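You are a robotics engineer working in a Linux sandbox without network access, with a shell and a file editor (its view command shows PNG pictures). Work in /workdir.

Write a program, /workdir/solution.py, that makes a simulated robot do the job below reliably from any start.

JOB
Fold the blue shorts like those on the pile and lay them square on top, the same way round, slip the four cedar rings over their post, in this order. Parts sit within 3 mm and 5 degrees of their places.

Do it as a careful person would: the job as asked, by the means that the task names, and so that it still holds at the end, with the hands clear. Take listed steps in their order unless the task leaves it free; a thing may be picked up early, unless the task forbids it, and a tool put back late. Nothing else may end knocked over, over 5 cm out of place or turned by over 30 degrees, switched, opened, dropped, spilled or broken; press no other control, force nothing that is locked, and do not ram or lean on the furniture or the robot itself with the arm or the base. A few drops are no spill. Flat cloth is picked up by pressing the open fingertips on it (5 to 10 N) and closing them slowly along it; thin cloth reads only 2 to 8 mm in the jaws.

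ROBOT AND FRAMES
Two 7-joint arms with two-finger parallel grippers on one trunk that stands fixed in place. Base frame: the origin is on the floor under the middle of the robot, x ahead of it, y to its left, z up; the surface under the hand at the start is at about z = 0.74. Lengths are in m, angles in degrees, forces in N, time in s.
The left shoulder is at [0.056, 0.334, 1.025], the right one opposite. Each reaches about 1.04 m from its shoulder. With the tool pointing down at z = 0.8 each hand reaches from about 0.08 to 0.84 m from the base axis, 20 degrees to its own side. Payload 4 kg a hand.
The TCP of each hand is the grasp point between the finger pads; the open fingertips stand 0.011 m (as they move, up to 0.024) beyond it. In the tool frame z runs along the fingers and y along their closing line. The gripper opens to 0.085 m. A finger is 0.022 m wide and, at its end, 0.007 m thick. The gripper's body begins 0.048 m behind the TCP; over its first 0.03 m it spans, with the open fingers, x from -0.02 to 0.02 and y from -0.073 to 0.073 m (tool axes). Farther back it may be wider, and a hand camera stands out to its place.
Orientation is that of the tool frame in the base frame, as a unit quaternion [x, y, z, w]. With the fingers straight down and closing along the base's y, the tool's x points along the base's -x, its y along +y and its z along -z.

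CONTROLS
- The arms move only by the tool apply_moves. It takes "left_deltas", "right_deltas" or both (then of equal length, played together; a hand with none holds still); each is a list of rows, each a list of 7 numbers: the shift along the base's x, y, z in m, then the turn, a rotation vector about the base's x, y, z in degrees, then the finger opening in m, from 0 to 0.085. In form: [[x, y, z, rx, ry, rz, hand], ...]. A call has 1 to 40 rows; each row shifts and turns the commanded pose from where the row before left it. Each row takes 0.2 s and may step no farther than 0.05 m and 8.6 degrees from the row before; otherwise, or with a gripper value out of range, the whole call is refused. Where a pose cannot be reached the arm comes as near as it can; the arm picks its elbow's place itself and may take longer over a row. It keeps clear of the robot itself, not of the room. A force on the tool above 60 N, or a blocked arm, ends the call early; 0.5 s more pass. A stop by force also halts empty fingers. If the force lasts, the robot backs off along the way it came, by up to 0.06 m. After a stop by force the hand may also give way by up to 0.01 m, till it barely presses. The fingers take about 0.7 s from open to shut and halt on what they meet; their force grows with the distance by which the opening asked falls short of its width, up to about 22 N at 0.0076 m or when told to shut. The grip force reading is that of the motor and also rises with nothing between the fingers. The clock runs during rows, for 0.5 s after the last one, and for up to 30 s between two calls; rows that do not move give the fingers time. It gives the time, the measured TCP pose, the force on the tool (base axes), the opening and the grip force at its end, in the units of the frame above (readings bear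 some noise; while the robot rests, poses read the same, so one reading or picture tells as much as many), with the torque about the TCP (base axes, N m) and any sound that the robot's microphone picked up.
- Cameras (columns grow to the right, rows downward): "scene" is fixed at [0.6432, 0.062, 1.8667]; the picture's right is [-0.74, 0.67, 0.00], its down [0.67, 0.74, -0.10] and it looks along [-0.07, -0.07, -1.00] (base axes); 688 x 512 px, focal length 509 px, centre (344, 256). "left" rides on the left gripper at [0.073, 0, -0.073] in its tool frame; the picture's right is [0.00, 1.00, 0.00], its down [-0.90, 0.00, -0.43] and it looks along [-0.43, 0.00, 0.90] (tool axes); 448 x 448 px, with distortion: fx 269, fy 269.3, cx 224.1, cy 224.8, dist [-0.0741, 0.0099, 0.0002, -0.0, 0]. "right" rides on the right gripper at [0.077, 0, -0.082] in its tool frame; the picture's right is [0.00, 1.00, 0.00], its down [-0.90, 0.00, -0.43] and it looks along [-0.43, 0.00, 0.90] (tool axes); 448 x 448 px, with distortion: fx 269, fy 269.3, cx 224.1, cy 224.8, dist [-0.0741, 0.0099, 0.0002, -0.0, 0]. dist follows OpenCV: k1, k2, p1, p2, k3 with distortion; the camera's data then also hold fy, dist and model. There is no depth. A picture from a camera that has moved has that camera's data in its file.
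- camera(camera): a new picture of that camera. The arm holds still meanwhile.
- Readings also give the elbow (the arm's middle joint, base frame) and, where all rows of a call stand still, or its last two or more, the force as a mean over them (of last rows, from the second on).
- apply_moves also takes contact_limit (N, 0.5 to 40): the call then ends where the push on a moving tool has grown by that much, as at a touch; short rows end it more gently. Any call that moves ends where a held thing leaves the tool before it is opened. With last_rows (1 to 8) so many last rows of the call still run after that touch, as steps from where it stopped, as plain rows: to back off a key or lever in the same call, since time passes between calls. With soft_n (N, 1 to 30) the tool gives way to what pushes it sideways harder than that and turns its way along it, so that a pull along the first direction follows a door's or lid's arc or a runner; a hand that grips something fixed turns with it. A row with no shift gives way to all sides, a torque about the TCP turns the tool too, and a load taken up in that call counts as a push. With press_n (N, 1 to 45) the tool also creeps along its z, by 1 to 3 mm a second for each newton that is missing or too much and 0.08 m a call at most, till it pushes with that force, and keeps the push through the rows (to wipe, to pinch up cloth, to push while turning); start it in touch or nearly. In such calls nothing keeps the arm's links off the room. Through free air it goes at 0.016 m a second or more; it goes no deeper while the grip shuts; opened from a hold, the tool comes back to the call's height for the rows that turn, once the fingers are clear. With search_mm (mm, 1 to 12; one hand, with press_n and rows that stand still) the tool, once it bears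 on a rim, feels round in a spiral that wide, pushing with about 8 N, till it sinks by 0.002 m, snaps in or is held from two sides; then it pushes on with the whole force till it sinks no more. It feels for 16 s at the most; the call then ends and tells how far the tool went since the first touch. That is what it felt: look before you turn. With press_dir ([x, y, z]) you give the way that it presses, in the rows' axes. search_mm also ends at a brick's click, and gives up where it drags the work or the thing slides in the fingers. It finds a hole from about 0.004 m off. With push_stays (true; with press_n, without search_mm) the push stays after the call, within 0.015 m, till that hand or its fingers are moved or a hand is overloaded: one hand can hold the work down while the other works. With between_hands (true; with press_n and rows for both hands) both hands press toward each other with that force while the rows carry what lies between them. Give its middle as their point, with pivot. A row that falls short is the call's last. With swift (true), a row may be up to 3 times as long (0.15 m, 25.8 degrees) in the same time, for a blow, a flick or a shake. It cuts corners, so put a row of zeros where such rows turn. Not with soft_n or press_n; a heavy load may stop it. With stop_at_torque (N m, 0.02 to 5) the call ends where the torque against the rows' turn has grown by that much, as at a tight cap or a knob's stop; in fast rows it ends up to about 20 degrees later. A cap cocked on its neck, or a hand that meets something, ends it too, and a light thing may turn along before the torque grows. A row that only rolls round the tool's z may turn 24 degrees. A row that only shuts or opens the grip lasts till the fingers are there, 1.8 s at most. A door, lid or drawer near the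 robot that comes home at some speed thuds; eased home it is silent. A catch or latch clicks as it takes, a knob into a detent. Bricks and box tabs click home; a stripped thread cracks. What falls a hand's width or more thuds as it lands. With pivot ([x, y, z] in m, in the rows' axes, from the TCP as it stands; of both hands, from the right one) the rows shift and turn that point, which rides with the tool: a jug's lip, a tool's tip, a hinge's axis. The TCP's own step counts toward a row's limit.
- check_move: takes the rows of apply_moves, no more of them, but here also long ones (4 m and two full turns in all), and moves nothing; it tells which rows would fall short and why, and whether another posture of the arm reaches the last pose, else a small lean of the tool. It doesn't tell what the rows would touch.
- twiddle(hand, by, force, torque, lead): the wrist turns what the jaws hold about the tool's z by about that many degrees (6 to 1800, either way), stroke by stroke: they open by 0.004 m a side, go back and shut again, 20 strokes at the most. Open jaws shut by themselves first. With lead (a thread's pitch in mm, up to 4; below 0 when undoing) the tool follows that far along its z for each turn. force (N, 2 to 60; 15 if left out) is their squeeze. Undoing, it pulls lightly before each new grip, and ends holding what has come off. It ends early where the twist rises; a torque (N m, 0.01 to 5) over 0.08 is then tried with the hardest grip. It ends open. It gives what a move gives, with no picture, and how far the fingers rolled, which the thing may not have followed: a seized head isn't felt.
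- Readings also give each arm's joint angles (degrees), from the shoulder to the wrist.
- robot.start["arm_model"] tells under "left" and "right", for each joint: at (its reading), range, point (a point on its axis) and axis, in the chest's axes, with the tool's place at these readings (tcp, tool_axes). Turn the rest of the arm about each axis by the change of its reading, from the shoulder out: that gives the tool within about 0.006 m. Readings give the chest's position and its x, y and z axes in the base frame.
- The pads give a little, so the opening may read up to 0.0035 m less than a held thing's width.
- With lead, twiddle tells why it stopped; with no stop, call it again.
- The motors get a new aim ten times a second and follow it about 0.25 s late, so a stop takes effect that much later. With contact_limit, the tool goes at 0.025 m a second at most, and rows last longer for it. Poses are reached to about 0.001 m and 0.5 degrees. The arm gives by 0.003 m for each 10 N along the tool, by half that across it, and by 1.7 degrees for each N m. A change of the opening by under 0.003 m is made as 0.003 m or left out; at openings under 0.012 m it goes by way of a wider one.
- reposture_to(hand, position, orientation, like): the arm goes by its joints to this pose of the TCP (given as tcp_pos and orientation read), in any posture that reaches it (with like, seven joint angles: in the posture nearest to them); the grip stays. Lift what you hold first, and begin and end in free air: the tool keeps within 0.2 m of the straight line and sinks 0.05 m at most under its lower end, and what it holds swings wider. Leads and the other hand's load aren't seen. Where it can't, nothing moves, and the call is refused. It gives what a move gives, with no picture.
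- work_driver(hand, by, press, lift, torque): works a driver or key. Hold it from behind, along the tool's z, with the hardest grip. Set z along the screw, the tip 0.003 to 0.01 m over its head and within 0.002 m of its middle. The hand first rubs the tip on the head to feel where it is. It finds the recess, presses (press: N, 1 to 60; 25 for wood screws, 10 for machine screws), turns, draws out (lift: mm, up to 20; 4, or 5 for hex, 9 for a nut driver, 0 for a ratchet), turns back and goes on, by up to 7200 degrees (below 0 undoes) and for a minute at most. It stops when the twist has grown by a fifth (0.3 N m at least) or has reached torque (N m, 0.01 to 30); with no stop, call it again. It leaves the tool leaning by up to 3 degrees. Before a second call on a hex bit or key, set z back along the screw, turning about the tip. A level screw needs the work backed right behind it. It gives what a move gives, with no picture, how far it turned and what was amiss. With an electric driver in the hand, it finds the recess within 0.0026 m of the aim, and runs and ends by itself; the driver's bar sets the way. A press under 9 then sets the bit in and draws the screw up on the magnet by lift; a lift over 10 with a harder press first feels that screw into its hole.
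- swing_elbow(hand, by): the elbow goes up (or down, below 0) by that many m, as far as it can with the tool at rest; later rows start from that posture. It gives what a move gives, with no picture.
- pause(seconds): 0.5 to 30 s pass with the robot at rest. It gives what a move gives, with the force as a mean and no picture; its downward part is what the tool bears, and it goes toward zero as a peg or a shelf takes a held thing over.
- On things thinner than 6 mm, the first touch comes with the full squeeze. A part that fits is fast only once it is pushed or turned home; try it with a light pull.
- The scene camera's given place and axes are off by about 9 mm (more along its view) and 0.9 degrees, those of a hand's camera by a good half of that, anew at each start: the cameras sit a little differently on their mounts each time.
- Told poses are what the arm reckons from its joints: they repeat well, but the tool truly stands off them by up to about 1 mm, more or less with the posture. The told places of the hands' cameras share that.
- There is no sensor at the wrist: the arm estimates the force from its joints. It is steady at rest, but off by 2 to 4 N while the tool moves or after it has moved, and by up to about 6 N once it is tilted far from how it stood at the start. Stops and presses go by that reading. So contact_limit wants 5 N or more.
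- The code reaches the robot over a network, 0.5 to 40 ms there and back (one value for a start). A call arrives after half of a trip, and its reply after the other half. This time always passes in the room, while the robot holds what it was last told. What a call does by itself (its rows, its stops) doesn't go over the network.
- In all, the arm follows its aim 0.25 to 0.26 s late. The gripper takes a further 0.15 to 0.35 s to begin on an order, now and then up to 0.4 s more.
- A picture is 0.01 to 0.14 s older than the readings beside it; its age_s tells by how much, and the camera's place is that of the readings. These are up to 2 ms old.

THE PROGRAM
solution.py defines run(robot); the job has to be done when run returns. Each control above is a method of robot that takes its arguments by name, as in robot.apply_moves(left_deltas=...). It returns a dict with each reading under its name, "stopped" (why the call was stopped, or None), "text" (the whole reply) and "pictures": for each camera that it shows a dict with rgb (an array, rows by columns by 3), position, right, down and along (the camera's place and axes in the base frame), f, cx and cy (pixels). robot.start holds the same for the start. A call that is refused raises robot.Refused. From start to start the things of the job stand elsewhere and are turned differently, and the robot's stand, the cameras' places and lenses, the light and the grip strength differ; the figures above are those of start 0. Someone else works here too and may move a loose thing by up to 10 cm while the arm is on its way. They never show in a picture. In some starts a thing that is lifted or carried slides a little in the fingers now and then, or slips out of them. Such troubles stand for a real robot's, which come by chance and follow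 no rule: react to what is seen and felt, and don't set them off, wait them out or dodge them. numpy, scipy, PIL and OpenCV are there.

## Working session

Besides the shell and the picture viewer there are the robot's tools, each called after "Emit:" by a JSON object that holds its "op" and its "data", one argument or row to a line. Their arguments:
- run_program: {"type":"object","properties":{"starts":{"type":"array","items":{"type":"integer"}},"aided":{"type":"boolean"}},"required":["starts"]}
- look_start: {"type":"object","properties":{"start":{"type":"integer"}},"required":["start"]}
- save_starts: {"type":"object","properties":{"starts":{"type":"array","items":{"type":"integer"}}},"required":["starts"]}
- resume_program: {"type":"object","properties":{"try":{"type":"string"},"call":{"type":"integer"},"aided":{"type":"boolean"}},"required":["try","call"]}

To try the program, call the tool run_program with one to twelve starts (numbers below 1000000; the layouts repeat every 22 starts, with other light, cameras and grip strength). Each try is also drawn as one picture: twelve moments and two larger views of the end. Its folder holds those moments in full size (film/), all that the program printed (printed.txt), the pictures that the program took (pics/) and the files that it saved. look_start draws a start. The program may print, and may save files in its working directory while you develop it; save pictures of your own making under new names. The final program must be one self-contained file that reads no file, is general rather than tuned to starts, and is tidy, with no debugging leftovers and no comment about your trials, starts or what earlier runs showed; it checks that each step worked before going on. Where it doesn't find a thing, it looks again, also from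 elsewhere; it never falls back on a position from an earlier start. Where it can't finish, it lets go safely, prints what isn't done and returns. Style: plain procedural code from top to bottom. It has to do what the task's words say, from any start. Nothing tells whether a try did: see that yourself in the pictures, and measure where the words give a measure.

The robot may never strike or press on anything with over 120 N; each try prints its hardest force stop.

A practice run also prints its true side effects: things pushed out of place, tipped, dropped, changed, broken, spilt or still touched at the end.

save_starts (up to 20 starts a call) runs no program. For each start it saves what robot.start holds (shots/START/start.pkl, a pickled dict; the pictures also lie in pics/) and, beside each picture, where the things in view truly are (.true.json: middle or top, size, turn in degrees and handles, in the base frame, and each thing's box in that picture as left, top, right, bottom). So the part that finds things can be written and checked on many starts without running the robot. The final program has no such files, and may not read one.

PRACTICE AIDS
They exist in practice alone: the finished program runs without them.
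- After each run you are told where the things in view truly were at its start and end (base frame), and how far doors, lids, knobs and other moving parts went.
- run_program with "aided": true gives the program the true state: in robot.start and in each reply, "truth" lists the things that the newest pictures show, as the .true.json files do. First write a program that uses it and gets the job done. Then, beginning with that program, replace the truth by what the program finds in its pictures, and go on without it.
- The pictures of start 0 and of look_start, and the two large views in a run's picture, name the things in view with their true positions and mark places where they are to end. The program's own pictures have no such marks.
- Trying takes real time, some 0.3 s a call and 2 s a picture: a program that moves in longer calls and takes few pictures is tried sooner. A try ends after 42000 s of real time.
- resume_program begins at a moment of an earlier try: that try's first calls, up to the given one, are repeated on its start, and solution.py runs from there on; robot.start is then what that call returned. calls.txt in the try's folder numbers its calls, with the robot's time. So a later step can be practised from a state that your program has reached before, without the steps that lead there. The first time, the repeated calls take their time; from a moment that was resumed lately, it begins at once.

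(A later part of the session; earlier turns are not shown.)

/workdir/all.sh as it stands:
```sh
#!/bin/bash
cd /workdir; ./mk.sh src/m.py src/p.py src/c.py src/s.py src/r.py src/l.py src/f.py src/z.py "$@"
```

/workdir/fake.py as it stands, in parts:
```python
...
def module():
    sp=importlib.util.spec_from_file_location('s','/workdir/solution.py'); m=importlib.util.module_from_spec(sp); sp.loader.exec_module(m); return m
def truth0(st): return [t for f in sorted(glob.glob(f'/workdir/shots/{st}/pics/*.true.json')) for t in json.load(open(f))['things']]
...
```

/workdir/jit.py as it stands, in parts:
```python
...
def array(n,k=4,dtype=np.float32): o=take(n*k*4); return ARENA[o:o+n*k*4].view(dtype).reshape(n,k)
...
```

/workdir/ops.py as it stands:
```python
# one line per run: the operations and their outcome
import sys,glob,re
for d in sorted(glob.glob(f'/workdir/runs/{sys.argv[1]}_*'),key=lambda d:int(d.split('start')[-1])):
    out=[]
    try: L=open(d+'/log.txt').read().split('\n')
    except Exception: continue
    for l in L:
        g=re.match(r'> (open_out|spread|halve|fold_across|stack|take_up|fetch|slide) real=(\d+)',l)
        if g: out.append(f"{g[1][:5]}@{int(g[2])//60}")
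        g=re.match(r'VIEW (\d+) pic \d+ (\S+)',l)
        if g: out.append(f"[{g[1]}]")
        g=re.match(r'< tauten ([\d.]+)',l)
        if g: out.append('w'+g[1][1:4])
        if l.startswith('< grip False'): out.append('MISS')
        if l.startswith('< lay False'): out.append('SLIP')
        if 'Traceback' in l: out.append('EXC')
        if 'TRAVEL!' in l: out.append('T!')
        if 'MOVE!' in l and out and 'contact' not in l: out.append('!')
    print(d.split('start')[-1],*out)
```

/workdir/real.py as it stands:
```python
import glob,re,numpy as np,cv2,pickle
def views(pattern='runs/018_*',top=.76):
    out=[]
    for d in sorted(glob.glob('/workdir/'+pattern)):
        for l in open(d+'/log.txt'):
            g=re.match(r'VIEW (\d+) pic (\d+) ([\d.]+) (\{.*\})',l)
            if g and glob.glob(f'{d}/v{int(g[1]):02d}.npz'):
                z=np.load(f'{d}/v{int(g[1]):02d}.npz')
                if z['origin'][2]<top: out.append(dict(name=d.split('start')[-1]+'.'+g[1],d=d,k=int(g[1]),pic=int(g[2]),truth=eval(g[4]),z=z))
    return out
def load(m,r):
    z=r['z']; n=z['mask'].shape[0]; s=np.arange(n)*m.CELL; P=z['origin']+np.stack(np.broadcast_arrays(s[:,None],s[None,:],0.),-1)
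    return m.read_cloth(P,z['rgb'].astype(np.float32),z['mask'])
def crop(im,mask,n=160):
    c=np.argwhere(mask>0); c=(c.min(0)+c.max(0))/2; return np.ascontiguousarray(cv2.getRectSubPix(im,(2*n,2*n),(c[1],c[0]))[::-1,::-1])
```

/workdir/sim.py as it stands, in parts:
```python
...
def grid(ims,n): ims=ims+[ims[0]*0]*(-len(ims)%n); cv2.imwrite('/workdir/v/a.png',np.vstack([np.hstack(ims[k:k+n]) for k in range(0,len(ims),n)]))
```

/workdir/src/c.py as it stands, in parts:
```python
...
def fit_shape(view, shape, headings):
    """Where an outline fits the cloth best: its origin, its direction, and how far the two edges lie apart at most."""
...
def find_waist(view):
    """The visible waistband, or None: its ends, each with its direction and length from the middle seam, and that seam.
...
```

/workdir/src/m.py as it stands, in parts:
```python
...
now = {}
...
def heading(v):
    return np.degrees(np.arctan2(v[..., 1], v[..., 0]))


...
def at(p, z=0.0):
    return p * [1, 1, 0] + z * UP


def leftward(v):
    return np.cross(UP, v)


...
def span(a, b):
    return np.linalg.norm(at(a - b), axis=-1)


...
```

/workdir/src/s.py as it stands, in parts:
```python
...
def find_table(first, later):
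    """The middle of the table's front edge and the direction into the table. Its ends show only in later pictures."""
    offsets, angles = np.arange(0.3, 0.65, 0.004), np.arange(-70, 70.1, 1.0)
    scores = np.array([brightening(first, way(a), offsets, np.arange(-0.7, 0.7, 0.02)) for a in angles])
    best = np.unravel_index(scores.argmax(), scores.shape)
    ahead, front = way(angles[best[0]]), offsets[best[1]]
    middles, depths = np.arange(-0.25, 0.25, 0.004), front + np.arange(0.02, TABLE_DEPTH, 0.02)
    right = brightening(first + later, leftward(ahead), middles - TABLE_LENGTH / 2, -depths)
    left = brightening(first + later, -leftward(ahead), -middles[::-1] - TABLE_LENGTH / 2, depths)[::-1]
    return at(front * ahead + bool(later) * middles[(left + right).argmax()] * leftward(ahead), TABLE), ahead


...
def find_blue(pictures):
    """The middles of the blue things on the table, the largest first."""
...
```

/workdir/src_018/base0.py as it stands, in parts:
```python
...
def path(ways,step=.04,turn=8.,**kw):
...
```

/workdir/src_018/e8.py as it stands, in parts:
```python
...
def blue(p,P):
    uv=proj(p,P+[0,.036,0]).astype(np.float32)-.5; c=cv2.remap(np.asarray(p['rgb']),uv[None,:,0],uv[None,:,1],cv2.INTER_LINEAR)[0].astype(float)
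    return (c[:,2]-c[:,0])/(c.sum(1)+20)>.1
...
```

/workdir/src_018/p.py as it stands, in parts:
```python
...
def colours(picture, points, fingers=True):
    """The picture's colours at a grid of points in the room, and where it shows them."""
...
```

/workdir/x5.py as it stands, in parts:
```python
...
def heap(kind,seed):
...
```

```bash
cd /workdir; python3 ops.py 020; cat > strips.py <<'E'
import sys,real,cv2,numpy as np
from fake import module
m=module(); ims=[]; S=int(sys.argv[2])
for n in sys.argv[3:]:
    st,k=n.split('.'); r=[r for r in real.views(f'runs/{sys.argv[1]}_start{st}',.9) if r['k']==int(k)][0]; v=real.load(m,r)
    s=v['shade']; hp=s-cv2.GaussianBlur(s,(0,0),4); g=np.clip(150+hp*350+(s-np.median(s[v['mask']>0]))*100,0,255); g[v['mask']==0]=235
    im=cv2.cvtColor(g.astype(np.uint8),cv2.COLOR_GRAY2BGR); px=lambda p:tuple(int(round(x)) for x in ((np.array(p[:2])-v['points'][0,0,:2])/m.CELL)[::-1])
    for k,p in enumerate(r['truth'].get('own_corners') or []): cv2.circle(im,px(p),4,(0,160,0) if k<2 else (0,0,255),1)
    im=cv2.resize(real.crop(im,v['mask'],150),(S,S),interpolation=cv2.INTER_CUBIC); cv2.putText(im,n+f" z{r['truth'].get('top_z')}",(2,11),0,.4,(0,0,200),1,cv2.LINE_AA); ims.append(im)
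N=1600//S; ims+=[ims[0]*0]*(-len(ims)%N); cv2.imwrite('v/a.png',np.vstack([np.hstack(ims[k:k+N]) for k in range(0,len(ims),N)]))
E
./all.sh
```

```text
0 T! [1] [2] [3] open_@9 MISS [4] open_@16 ! ! w.27 [5] open_@29 ! w.45 [6] sprea@38 w.32 [7] open_@46 w.49 [8] open_@55 w.49 [9] open_@63 w.49 [10] open_@75 w.49 [11] open_@85 w.59 [12] open_@94 w.49 [13] !
1 [1] [2] [3] open_@8 ! w.33 [4] open_@21 ! w.46 [5] open_@30 w.49 [6] open_@37 w.56 [7] open_@44 ! w.47 [8] open_@53 w.49 [9] sprea@63 ! w.3 [10] halve@73 slide@73 slide@74 w.43 [11] [12] open_@86 ! w.46 [13]
2 [1] [2] [3] open_@8 ! w.43 ! ! ! [4] open_@23 ! w.45 ! ! ! [5] open_@34 w.51 ! ! ! [6] open_@45 ! w.41 ! ! ! [7] open_@56 w.49 ! ! ! [8] open_@72 ! w.44 ! ! ! [9] open_@89 fetch@89 ! T! ! MISS [10] open_@90 fetch@90 [11]
3 [1] [2] [3] open_@10 ! w.44 [4] sprea@22 w.32 [5] halve@30 slide@30 slide@31 w.43 [6] fold_@41 [7] [8] stack@46 [9] [10] open_@53 take_@53 ! [11] open_@61 w.49 [12] sprea@75 w.32 [13] halve@85 slide@85 slide@86 w.43 [14] fold_@96 [15] [16] stack@100 [17]
4
6 [1] [2] ! ! [3] open_@10 ! w.23 [4] open_@22 ! w.38 [5] halve@30 slide@30 slide@31 ! w.42 [6] fold_@40 [7] [8] stack@48 [9]
8 [1] [2] [3] open_@8 ! w.27 [4] open_@20 w.49 [5] sprea@28 ! w.30 [6] halve@36 slide@36 slide@37 w.44 [7] fold_@43 [8] [9] [10] open_@49 ! w.26 [11] open_@62 ! w.22 [12] open_@78 ! w.44 [13] open_@87 ! w.41 [14]
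9 [1] [2] ! [3] open_@12 ! w.33 [4] open_@24 ! w.47 [5] open_@33 ! w.41 [6] sprea@41 fetch@41 [7] open_@45 ! w.47 [8] open_@54 w.49 [9] open_@63 MISS [10] open_@67 w.56 [11] open_@78 w.49 [12] open_@89 w.49 [13] !
11 [1] [2] [3] open_@8 ! w.44 [4] sprea@21 w.31 [5] halve@30 slide@30 slide@31 ! w.42 [6] fold_@38 [7] [8] stack@44 [9] [10] take_@55 ! [11] open_@66 ! MISS [12] open_@72 ! w.39 SLIP [13] open_@84 w.49 [14]
14 [1] [2] ! [3] open_@12 ! w.4 [4] open_@22 ! w.45 [5] open_@33 ! w.39 [6] open_@42 ! w.42 [7] open_@52 w.49 [8] open_@62 w.49 [9] open_@75 w.49 [10] open_@88 w.49 [11]
15 [1] [2] ! [3] open_@8 ! w.34 [4] open_@21 w.49 [5] open_@30 ! w.43 [6] open_@38 w.49 [7] sprea@47 ! w.29 [8] halve@54 slide@54 slide@55 w.44 [9] [10] open_@66 ! w.37 [11] open_@79 ! w.45 [12] open_@89 w.51 [13]
17 [1] [2] [3] open_@8 ! w.48 SLIP [4] open_@20 ! w.30 [5] open_@29 ! w.35 [6] open_@37 ! w.45 [7] open_@44 ! w.44 [8] open_@54 w.49 [9] open_@63 w.54 [10] open_@74 w.52 [11] open_@83 w.54 [12] open_@93 w.57 [13] !
```

```bash
cd /workdir; python3 strips.py 020 320 1.10 3.5 6.5 8.6 11.5 1.11 3.6 6.6 8.7 11.6 3.13 3.14 15.8 15.9
```

```text
(no output)
```

View /workdir/v/a.png

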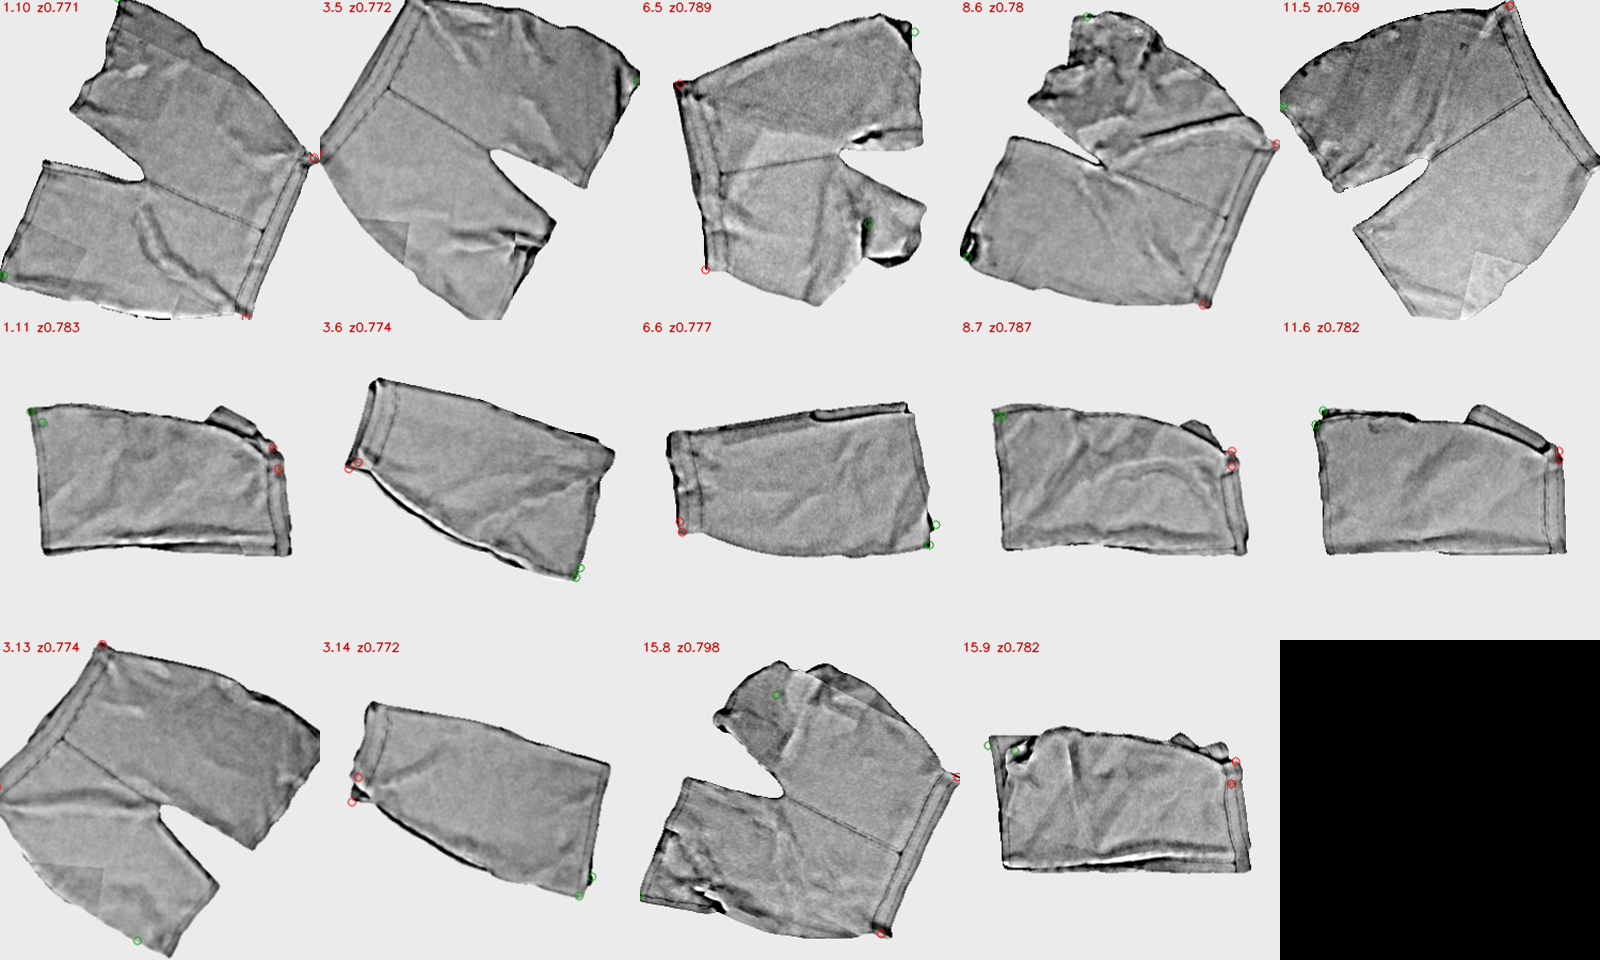

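```bash
cd /workdir; python3 - <<'E'
import real,pickle,cv2,numpy as np
ims=[]
for n in ('11.6','1.11','8.7','15.9'):
    st,k=n.split('.'); r=[r for r in real.views(f'runs/020_start{st}',.9) if r['k']==int(k)][0]
    p=pickle.load(open(f"{r['d']}/s{r['pic']:03d}.pkl",'rb'))['pic']; im=np.clip((p['rgb'][...,::-1]/255.)**.7*255,0,255).astype(np.uint8)
    ims.append(cv2.resize(im[:330],(600,442),interpolation=cv2.INTER_CUBIC))
cv2.imwrite('v/a.png',np.vstack([np.hstack(ims[:2]),np.hstack(ims[2:])]))
E
```

```text
(no output)
```

View /workdir/v/a.png

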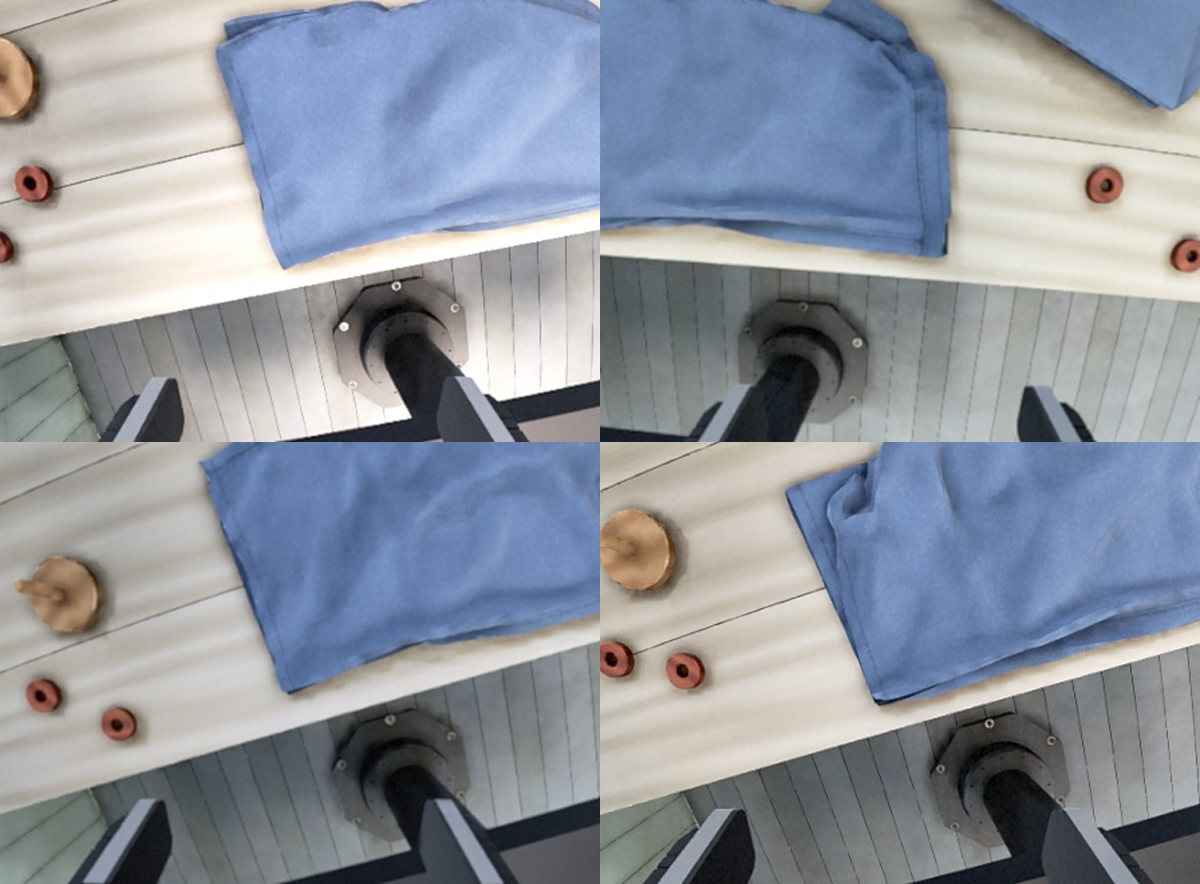

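```bash
cd /workdir; python3 - <<'E'
import real,pickle,cv2,numpy as np
from fake import module
m=module(); ims=[]
for n in ('11.6','1.11','8.7','15.9'):
    st,k=n.split('.'); r=[r for r in real.views(f'runs/020_start{st}',.9) if r['k']==int(k)][0]; W=np.array(r['truth']['own_corners']); c=W[2:].mean(0)*.8+W[:2].mean(0)*.2; c[2]=.755
    best=[]
    for j in range(r['pic']-2,r['pic']+1):
        d=pickle.load(open(f"{r['d']}/s{j:03d}.pkl",'rb')); p=d['pic']; m.now['mount']={p['camera']:d['mount']}
        rgb,seen=m.colours(p,m.grid(c,.12,.0006)); best.append((seen.mean()+.001*j,rgb))
    rgb=max(best,key=lambda b:b[0])[1][::-1,::-1]; g=rgb.sum(-1); b=m.blue(rgb.copy()); lo,hi=np.percentile(g[b],(1,99.5)); ims.append(np.clip((g-lo)/(hi-lo)*230+10,0,255).astype(np.uint8))
    print(n,W.round(3).tolist())
cv2.imwrite('v/a.png',np.hstack(ims))
E
```

```text
11.6 [[0.696, 0.307, 0.754], [0.722, 0.292, 0.748], [0.629, -0.15, 0.742], [0.645, -0.149, 0.749]]
1.11 [[0.751, 0.108, 0.755], [0.772, 0.13, 0.762], [0.703, -0.324, 0.754], [0.664, -0.334, 0.742]]
8.7 [[0.718, 0.237, 0.742], [0.715, 0.246, 0.765], [0.651, -0.191, 0.756], [0.623, -0.191, 0.748]]
15.9 [[0.688, 0.277, 0.741], [0.678, 0.226, 0.757], [0.658, -0.188, 0.759], [0.617, -0.179, 0.749]]
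```

View /workdir/v/a.png

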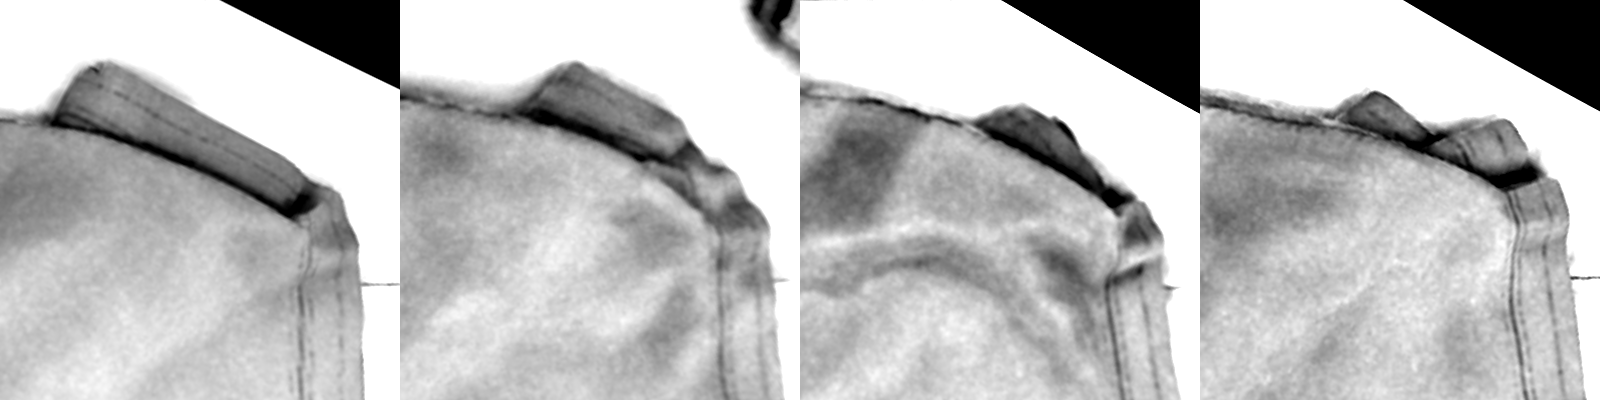

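```bash
cd /workdir; python3 - <<'E'
import real,pickle,cv2,numpy as np,re
from fake import module
m=module(); ims=[]
for n in '1.10 8.6 11.5 15.8 3.5 3.13 6.5'.split():
    st,k=n.split('.'); V={r['k']:r for r in real.views(f'runs/020_start{st}',.9)}; r=V[int(k)]; W=np.array(r['truth']['own_corners']); N=np.array(r['truth']['neck']); v=real.load(m,r); w=m.find_waist(v); p,down=w['seam']
    r2=V[int(k)+1]; W2=np.array(r2['truth']['own_corners']); N2=np.array(r2['truth']['neck'])
    L=open(r['d']+'/log.txt').read(); T=L[L.index(f"VIEW {r['k']} "):].split('\nVIEW')[0]; pre=T.split('< grip')[0].split('\n')[-2]
    print(n,'neck rel seam end (down,side,z)',np.round([(N-p)@down,(N-p)@m.leftward(down),N[2]],3),'corners down',np.round((W[2:]-p)@down,3),'width',m.span(W[2],W[3]).round(3),'| strip: neck to corners',m.span(N2,W2[2:]).round(3),re.findall(r'g([\d.]+)',pre))
    c=m.at(p+.03*down,.75); s=np.arange(-.21,.21,.0006); t=np.arange(-.06,.06,.0006); P=c+t[:,None,None]*down+s[:,None]*m.leftward(down); best=[]
    for j in range(r['pic']-2,r['pic']+1):
        d=pickle.load(open(f"{r['d']}/s{j:03d}.pkl",'rb')); q=d['pic']; m.now['mount']={q['camera']:d['mount']}
        rgb,seen=m.colours(q,P); best.append((seen.mean()+.001*j,rgb))
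    rgb=max(best,key=lambda b:b[0])[1]; g=rgb.sum(-1); b=m.blue(rgb.copy()); lo,hi=np.percentile(g[b],(1,99.5)); im=np.clip((g-lo)/(hi-lo)*230+10,0,255).astype(np.uint8); cv2.putText(im,n,(2,14),0,.5,0,1); ims.append(im)
ims.append(ims[0]*0); cv2.imwrite('v/a.png',np.vstack([np.hstack(ims[k:k+2]) for k in range(0,8,2)]))
E
```

```text
1.10 neck rel seam end (down,side,z) [-0.002  0.005  0.743] corners down [0.001 0.007] width 0.327 | strip: neck to corners [0.185 0.145] ['0.0032', '0.0043']
8.6 neck rel seam end (down,side,z) [-0.002  0.005  0.741] corners down [0.002 0.005] width 0.332 | strip: neck to corners [0.18  0.152] ['0.0096', '0.004']
11.5 neck rel seam end (down,side,z) [-0.     0.018  0.744] corners down [ 0.005 -0.012] width 0.351 | strip: neck to corners [0.188 0.178] ['0.0096', '0.0048']
15.8 neck rel seam end (down,side,z) [0.    0.002 0.745] corners down [0.007 0.008] width 0.327 | strip: neck to corners [0.189 0.15 ] ['0.0052', '0.0036']
3.5 neck rel seam end (down,side,z) [-0.001  0.005  0.743] corners down [0.005 0.006] width 0.35 | strip: neck to corners [0.172 0.155] ['0.0035', '0.0041']
3.13 neck rel seam end (down,side,z) [0.001 0.019 0.746] corners down [0.013 0.005] width 0.333 | strip: neck to corners [0.18  0.132] ['0.0059', '0.0043']
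6.5 neck rel seam end (down,side,z) [0.001 0.002 0.747] corners down [ 0.008 -0.001] width 0.352 | strip: neck to corners [0.155 0.175] ['0.0065', '0.0044']
```

View /workdir/v/a.png

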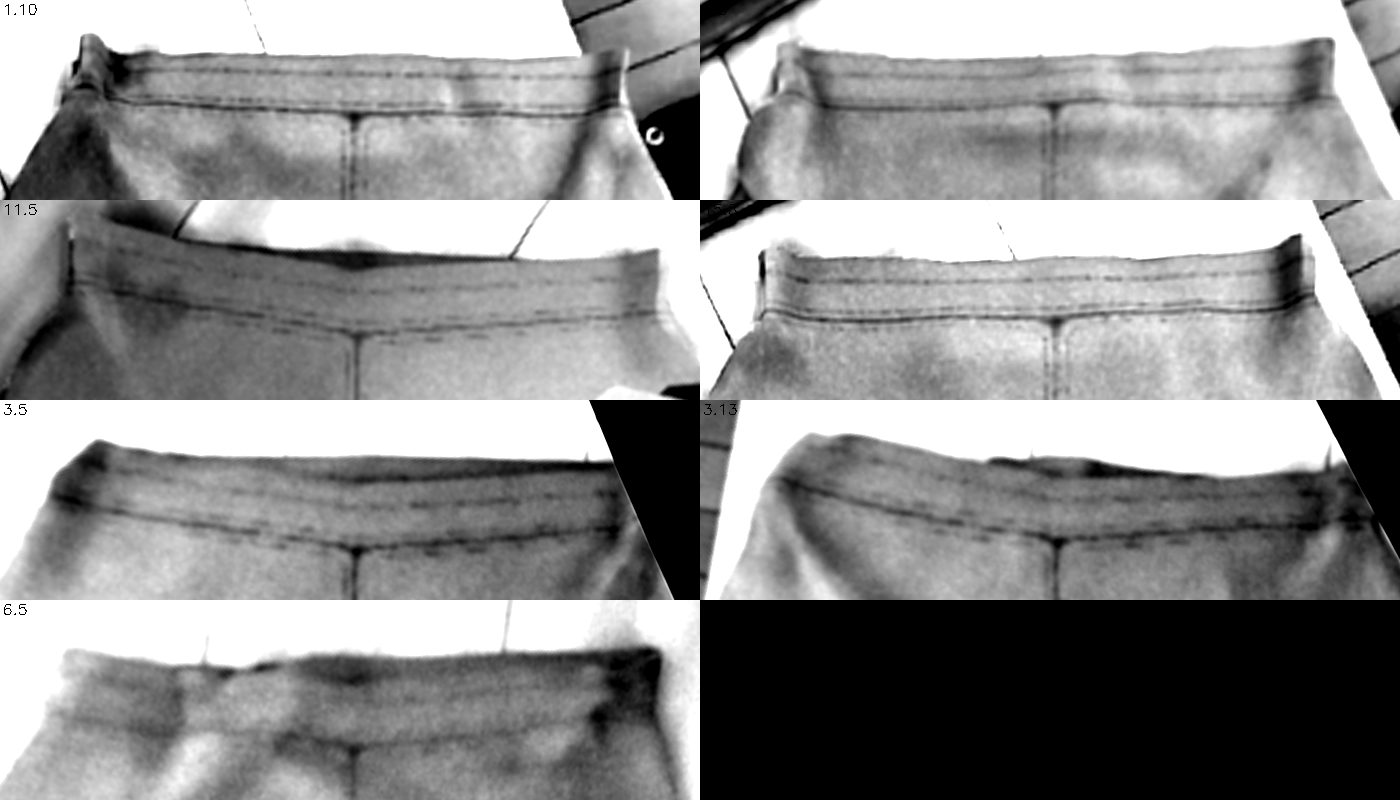

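```bash
cd /workdir; python3 strips.py 020 266 3.6 3.7 6.6 6.7 3.14 3.15 8.7 8.8 11.6 11.7 ; grep -n -A14 "> halve" runs/020_start8/log.txt | cut -c1-230 | head -40; grep -n "" runs/020_start8/calls.txt | sed -n '1,3p'; wc -l runs/020_start8/calls.txt runs/020_start1/calls.txt
```

```text
95:> halve real=2213 right <ways> [[0.732, 0.223, 0.745], [0.829, 0.174, 0.745]]
96-> slide real=2213 left [0.732, 0.223, 0.745] [0.749, 0.214, 0.745]
97-   move t=305.4 real=2226 l:[0.732, 0.223, 0.87] lean0 F[-0.1, -2.2, 1.1] g0.0 
98-   move t=307.9 real=2251 l:[0.749, 0.213, 0.815] lean0 F[0.5, -1.4, 0.3] g0.0 
99-< slide None
100-> slide real=2251 left [0.829, 0.174, 0.745] [0.812, 0.183, 0.745]
101-   move t=308.8 real=2253 l:[0.749, 0.214, 0.9] lean2 F[-0.2, -1.5, 0.4] g0.0688 
102-   move t=312.2 real=2260 l:[0.833, 0.173, 0.87] lean16 F[-0.5, -1.8, 1.6] g0.0 
103-   move t=314.8 real=2284 l:[0.814, 0.183, 0.816] lean10 F[-0.3, -1.6, 1.8] g0.0 
104-< slide None
105-   move t=316.2 real=2290 l:[0.814, 0.183, 0.9] lean14 F[-0.4, -1.6, 1.5] g0.0851 
106-   move t=325.3 real=2323 r:[0.599, -0.192, 0.763] lean3 F[-2.8, 0.1, 3.9] g0.0547 l:[0.784, 0.204, 0.755] lean14 F[-1.9, 0.7, 3.2] g0.0851 
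107-   move t=327.7 real=2370 r:[0.609, -0.172, 0.768] lean3 F[-0.8, 2.1, 7.8] g0.0096 l:[0.783, 0.201, 0.768] lean14 F[-0.5, -0.7, 5.0] g0.004 
108-< grip True
109-> tauten real=2370 0.15 0.445
1:1 8.4 s reposture_to
2:2 15.2 s reposture_to
3:3 15.2 s camera
  238 runs/020_start8/calls.txt
  239 runs/020_start1/calls.txt
  477 total
```

View /workdir/v/a.png

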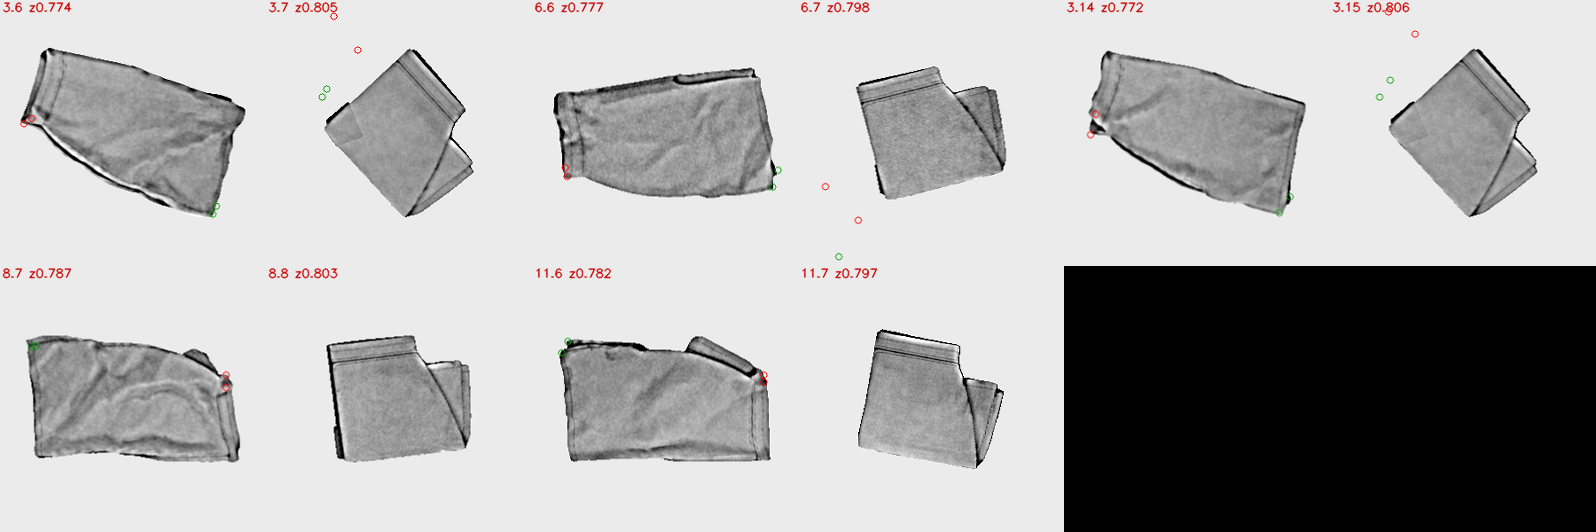

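```bash
cd /workdir; python3 - <<'E'
import real,pickle,cv2,numpy as np,re
from fake import module
m=module(); ims=[]
for n in '8.8 6.7 11.7'.split():
    st,k=n.split('.'); V={r['k']:r for r in real.views(f'runs/020_start{st}',.9)}; r=V[int(k)]; v=real.load(m,r); o,a,_=m.fit_shape(v,m.PILE,range(0,360,90))
    s=np.arange(-.03,.32,.0007); P=m.at(o,.772)+s[::-1,None,None]*a-s[:,None]*m.leftward(a); best=[]
    for j in range(r['pic']-1,r['pic']+1):
        d=pickle.load(open(f"{r['d']}/s{j:03d}.pkl",'rb')); q=d['pic']; m.now['mount']={q['camera']:d['mount']}
        if q['camera']=='scene': continue
        rgb,seen=m.colours(q,P); best.append((seen.mean()+.001*j,rgb))
    rgb=max(best,key=lambda b:b[0])[1]; g=rgb.sum(-1); b=m.blue(rgb.copy()); lo,hi=np.percentile(g[b],(1,99.5)); ims.append(np.clip((g-lo)/(hi-lo)*200+10,0,255).astype(np.uint8))
cv2.imwrite('v/a.png',np.hstack(ims))
for n in '3.6 6.6 3.14 8.7 11.6'.split():
    st,k=n.split('.'); V={r['k']:r for r in real.views(f'runs/020_start{st}',.9)}; A,B=V[int(k)]['truth'],V[int(k)+2]['truth']
    print(n,'moved',m.span(np.array(A['own_corners']+[A['neck']]),np.array(B['own_corners']+[B['neck']])).round(2),np.array(B['own_corners']+[B['neck']])[:,2])
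E
```

```text
3.6 moved [0.01 0.   0.45 0.5  0.49] [0.748 0.742 0.797 0.76  0.801]
6.6 moved [0.   0.   0.47 0.53 0.5 ] [0.75  0.744 0.768 0.748 0.789]
3.14 moved [0.   0.   0.45 0.5  0.48] [0.753 0.745 0.793 0.77  0.794]
8.7 moved [0.   0.   0.4  0.29 0.45] [0.741 0.765 0.789 0.76  0.789]
11.6 moved [0.   0.   0.44 0.44 0.17] [0.755 0.748 0.773 0.794 0.788]
```

View /workdir/v/a.png

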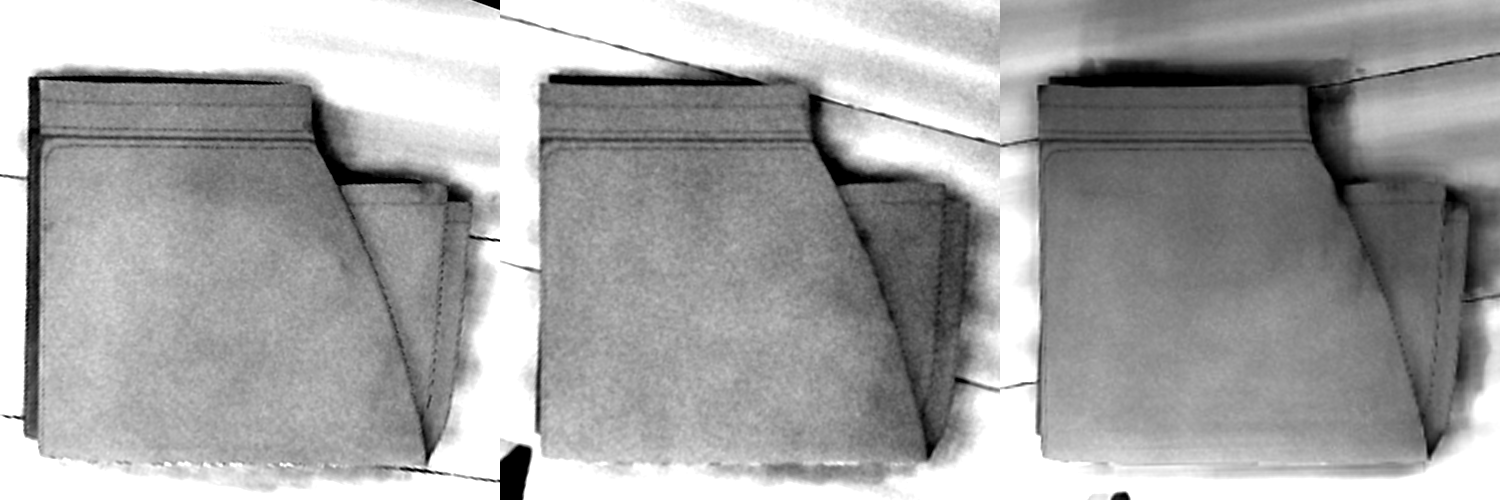

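```bash
cd /workdir; cp -r src src_020; sed -i 's/np.arange(-0.25, 0.25, 0.004), front/np.arange(-0.45, 0.45, 0.004), front/' src/s.py; ./all.sh; cat t2.py | head -20; cat plans.py; cat fake.py | head -40; python3 - <<'E'
import glob,pickle,numpy as np,os
from fake import module,truth0
m=module()
for d in sorted(glob.glob('runs/018_*')+glob.glob('runs/020_*'),key=lambda d:int(d.split('start')[-1])%22):
    st=int(d.split('start')[-1]); 
    if not os.path.exists(f'shots/{st}/start.pkl'): print(d,'no shot'); continue
    S=pickle.load(open(f'shots/{st}/start.pkl','rb')); first=[dict(p,camera=n,gap=.085) for n,p in S['pictures'].items()]
    m.now['mount']={c:np.zeros(6) for c in S['pictures']}; later=[pickle.load(open(f'{d}/s{k:03d}.pkl','rb'))['pic'] for k in (1,2,3,4)]
    f,a=m.find_table(first,later); heap=np.array([t for t in truth0(st) if t['name']=='blue shorts'][0]['centre'])
    print(d[5:],f'{m.heading(a):.0f} front {f@a:.3f} mid {f@m.leftward(a):.3f} heap along {heap@m.leftward(a):.3f} depth {(heap-f)@a:.3f}')
E
```

```text
from fake import *
m=module()
def job(s):
    st=pickle.load(open(f'shots/{s}/start.pkl','rb')); m.now['mount']={c:np.zeros(6) for c in st['pictures']}
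    pics=[dict(p,camera=n,gap=.085) for n,p in st['pictures'].items()]
    L=[pickle.load(open(f'runs/018_start{s}/s00{k}.pkl','rb'))['pic'] for k in (1,2,3,4)] if os.path.exists(f'runs/018_start{s}') else []
    o,a=m.find_table(pics,L); return f'{s:3d}/{s%22:2d} {m.heading(a):4.0f} {o@a:.3f} {o@m.leftward(a):6.3f} '
from multiprocessing import Pool
S=sorted(map(int,os.listdir('shots')),key=lambda s:(s%22,s))
with Pool(2) as p: R=p.map(job,S)
for k in range(0,len(R),4): print(' | '.join(R[k:k+4]))
import sys,numpy as np,cv2,pickle
from fake import module,truth0,Fake
from world import TAB,PILES
FLAT=np.array([(0,-.178),(.04,-.185),(.26,-.27),(.46,-.285),(.46,-.03),(.28,0),(.46,.03),(.46,.285),(.26,.27),(.04,.185),(0,.178)])
def setup(st):
    m=module(); m.begin(Fake(st)); T=truth0(st); a,d=TAB[st]; A=m.way(a); L=m.leftward(A); heap=m.at(np.array([t for t in T if t['name']=='blue shorts'][0]['centre']))
    m.now.update(table=(m.at(A*d+L*(heap@L),.74),A),pile=(m.at(np.r_[PILES[st][0][:2],0],.74),m.way(PILES[st][1])),things=[]); return m,heap
if __name__=='__main__':
  ims=[]
  for st in map(int,sys.argv[1:]):
    m,heap=setup(st); im=np.full((330,400,3),255,np.uint8); S=200
    px=lambda P: np.round(np.c_[200-np.atleast_2d(P)[:,1]*S,290-np.atleast_2d(P)[:,0]*S]).astype(np.int32)
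    def poly(P,c): cv2.polylines(im,[px(P)],True,c,1,cv2.LINE_AA)
    poly(np.array([m.on_table(u,v) for u,v in ((0,-.8),(0,.8),(.72,.8),(.72,-.8))]),(0,0,0)); poly(m.placed(m.FOLDED,*m.now['pile']),(200,0,0))
    for h in m.HANDS: cv2.circle(im,tuple(px(m.shoulder(h))[0]),int(.7*S),(200,200,200)); cv2.circle(im,tuple(px(m.shoulder(h))[0]),3,(0,0,0),-1)
    H=m.now['halving']={h:m.plan_halving(h) for h in m.HANDS}; Sp=m.now['spreading']={h:m.plan_spreading(h) for h in m.HANDS}; O={h:m.plan_opening(h,.3) for h in m.HANDS}
    print(st,*[f"{n} "+' '.join(f"{h[0]}{D[h][0]:.2f}" for h in D) for n,D in (('half',H),('spread',Sp),('open',O))],sep=' | ')
    c,p,f=min(Sp.values(),key=lambda x:x[0]); poly(m.placed(FLAT,p,-f),(0,150,0))
    lead=min(m.HANDS,key=lambda h:m.halving_cost(h,p,p-.43*f)+H[h][0]); c,p,f=H[lead]; poly(m.placed(m.HALVED,p+m.leftward(f)*.23,-m.leftward(f)),(0,0,255))
    c,p,f=min(O.values(),key=lambda x:x[0]); poly(m.placed(np.array([(0,-.15),(.42,-.23),(.42,.23),(0,.15)]),p,-f),(0,200,255))
    cv2.putText(im,f"{st} lead {lead}",(5,15),0,.5,(0,0,0)); ims.append(im)
  while len(ims)%3: ims.append(ims[0]*0+255)
  cv2.imwrite('v/a.png',np.vstack([np.hstack(ims[k:k+3]) for k in range(0,len(ims),3)]))
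# dry run with a kinematic stand-in, to catch Python errors before a long batch
import sys,os,pickle,json,glob,importlib.util,numpy as np,copy
from scipy.spatial.transform import Rotation as Rot
class Fake:
    class Refused(Exception): pass
    def __init__(s,st,truth=None):
        s.start=pickle.load(open(f'/workdir/shots/{st}/start.pkl','rb')); s.r={k:v for k,v in s.start.items() if k!='pictures'}; s.truth=truth; s.r['pictures']={}; s.r['text']=''
    def apply_moves(s,left_deltas=None,right_deltas=None,swift=False,**kw):
        s.r=dict(s.r)
        if left_deltas and right_deltas: assert len(left_deltas)==len(right_deltas)
        for h,D in (('left',left_deltas),('right',right_deltas)):
            if not D: continue
            assert 1<=len(D)<=40
            for d in D:
                assert len(d)==7 and np.isfinite(d).all() and 0<=d[6]<=.085,d
                assert np.linalg.norm(d[:3])<=(.15 if swift else .05)+1e-9,d
                assert np.linalg.norm(d[3:6])<=(25.8 if swift else 8.6),d
                s.r[h+'_tcp_pos']=list(np.array(s.r[h+'_tcp_pos'])+d[:3]); s.r[h+'_orientation']=list((Rot.from_rotvec(d[3:6],degrees=True)*Rot.from_quat(s.r[h+'_orientation'])).as_quat()); s.r[h+'_finger_gap']=max(d[6],.008)
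            n=len(D)
        s.r['time_s']=round(s.r['time_s']+.5+.2*n,1); return s.r
    def reposture_to(s,hand,position,orientation,like=None):
        s.r=dict(s.r); s.r[hand+'_tcp_pos']=position; s.r[hand+'_orientation']=orientation; s.r['time_s']+=3; return s.r
    def pause(s,seconds): return s.r
    def camera(s,camera): return {**s.r,'pictures':{camera:s.start['pictures'][camera]},'truth':s.truth() if callable(s.truth) else s.truth}
def module():
    sp=importlib.util.spec_from_file_location('s','/workdir/solution.py'); m=importlib.util.module_from_spec(sp); sp.loader.exec_module(m); return m
def truth0(st): return [t for f in sorted(glob.glob(f'/workdir/shots/{st}/pics/*.true.json')) for t in json.load(open(f))['things']]
if __name__=='__main__':
    for k in map(int,sys.argv[1:]):
        d=f'/tmp/x_start{k}'; os.system(f'rm -rf {d}'); os.makedirs(d); os.chdir(d)
        module().run(Fake(k%22,truth0(k%22)))
018_start0 1 front 0.428 mid -0.018 heap along -0.015 depth 0.226
020_start0 1 front 0.428 mid -0.018 heap along -0.015 depth 0.226
018_start1 0 front 0.476 mid -0.098 heap along -0.120 depth 0.248
020_start1 0 front 0.476 mid -0.098 heap along -0.120 depth 0.248
018_start2 45 front 0.564 mid 0.006 heap along 0.074 depth 0.237
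020_start2 45 front 0.564 mid 0.006 heap along 0.074 depth 0.237
018_start3 -45 front 0.516 mid 0.098 heap along 0.108 depth 0.224
020_start3 -45 front 0.516 mid 0.098 heap along 0.108 depth 0.224
020_start4 0 front 0.416 mid 0.306 heap along 0.286 depth 0.223
018_start6 1 front 0.424 mid 0.098 heap along 0.081 depth 0.242
020_start6 1 front 0.424 mid 0.094 heap along 0.081 depth 0.242
018_start8 0 front 0.424 mid -0.106 heap along -0.101 depth 0.239
020_start8 0 front 0.424 mid -0.106 heap along -0.101 depth 0.239
018_start9 -1 front 0.460 mid -0.050 heap along -0.032 depth 0.270
020_start9 -1 front 0.460 mid -0.050 heap along -0.032 depth 0.270
018_start11 0 front 0.420 mid 0.050 heap along -0.011 depth 0.267
020_start11 0 front 0.420 mid 0.050 heap along -0.011 depth 0.267
018_start14 44 front 0.504 mid -0.082 heap along -0.053 depth 0.272
020_start14 44 front 0.504 mid -0.082 heap along -0.053 depth 0.272
018_start15 1 front 0.416 mid -0.114 heap along -0.065 depth 0.252
020_start15 1 front 0.416 mid -0.114 heap along -0.065 depth 0.252
018_start17 0 front 0.424 mid -0.102 heap along -0.075 depth 0.295
020_start17 0 front 0.424 mid -0.098 heap along -0.075 depth 0.295
018_start20 -45 front 0.516 mid 0.046 heap along 0.035 depth 0.291
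```

```bash
cd /workdir; ls shots | tr '\n' ' '; python3 - <<'E'
import glob,pickle,numpy as np,os
from fake import module,truth0
m=module()
for st in (5,12,18,49,56,62):
    if not os.path.exists(f'shots/{st}/start.pkl'): continue
    S=pickle.load(open(f'shots/{st}/start.pkl','rb')); first=[dict(p,camera=n,gap=.085) for n,p in S['pictures'].items()]
    m.now['mount']={c:np.zeros(6) for c in S['pictures']}; f,a=m.now['table']=m.find_table(first,[])
    T=truth0(st); print(st,round(m.heading(a)),round(f@a,3),{t['name']:(t['centre'],t.get('yaw')) for t in T if 'shorts' in t['name']},np.round(m.find_blue(first),3).tolist())
E
```

```text
0 1 10 11 12 13 14 15 16 17 18 19 2 20 21 22 23 3 4 44 45 46 47 48 49 5 50 51 52 53 54 56 57 58 59 6 60 61 62 63 64 7 8 9 5 0 0.416 {'blue shorts': ([0.677, 0.055, 0.766], None)} [[0.77, -0.32, 0.755], [0.669, 0.068, 0.755]]
12 0 0.42 {'blue shorts': ([0.685, -0.014, 0.766], None)} [[0.683, -0.014, 0.755], [0.752, -0.382, 0.755]]
18 0 0.42 {'blue shorts': ([0.666, -0.056, 0.766], None)} [[0.79, -0.496, 0.755], [0.662, -0.05, 0.755]]
49 -1 0.424 {'blue shorts': ([0.677, 0.055, 0.766], None)} [[0.771, -0.334, 0.755], [0.67, 0.048, 0.755]]
56 -1 0.416 {'blue shorts': ([0.685, -0.014, 0.766], None)} [[0.663, -0.016, 0.755], [0.765, -0.38, 0.755]]
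62 0 0.428 {'blue shorts': ([0.666, -0.055, 0.766], None)} [[0.773, -0.456, 0.755], [0.665, -0.047, 0.755]]
```

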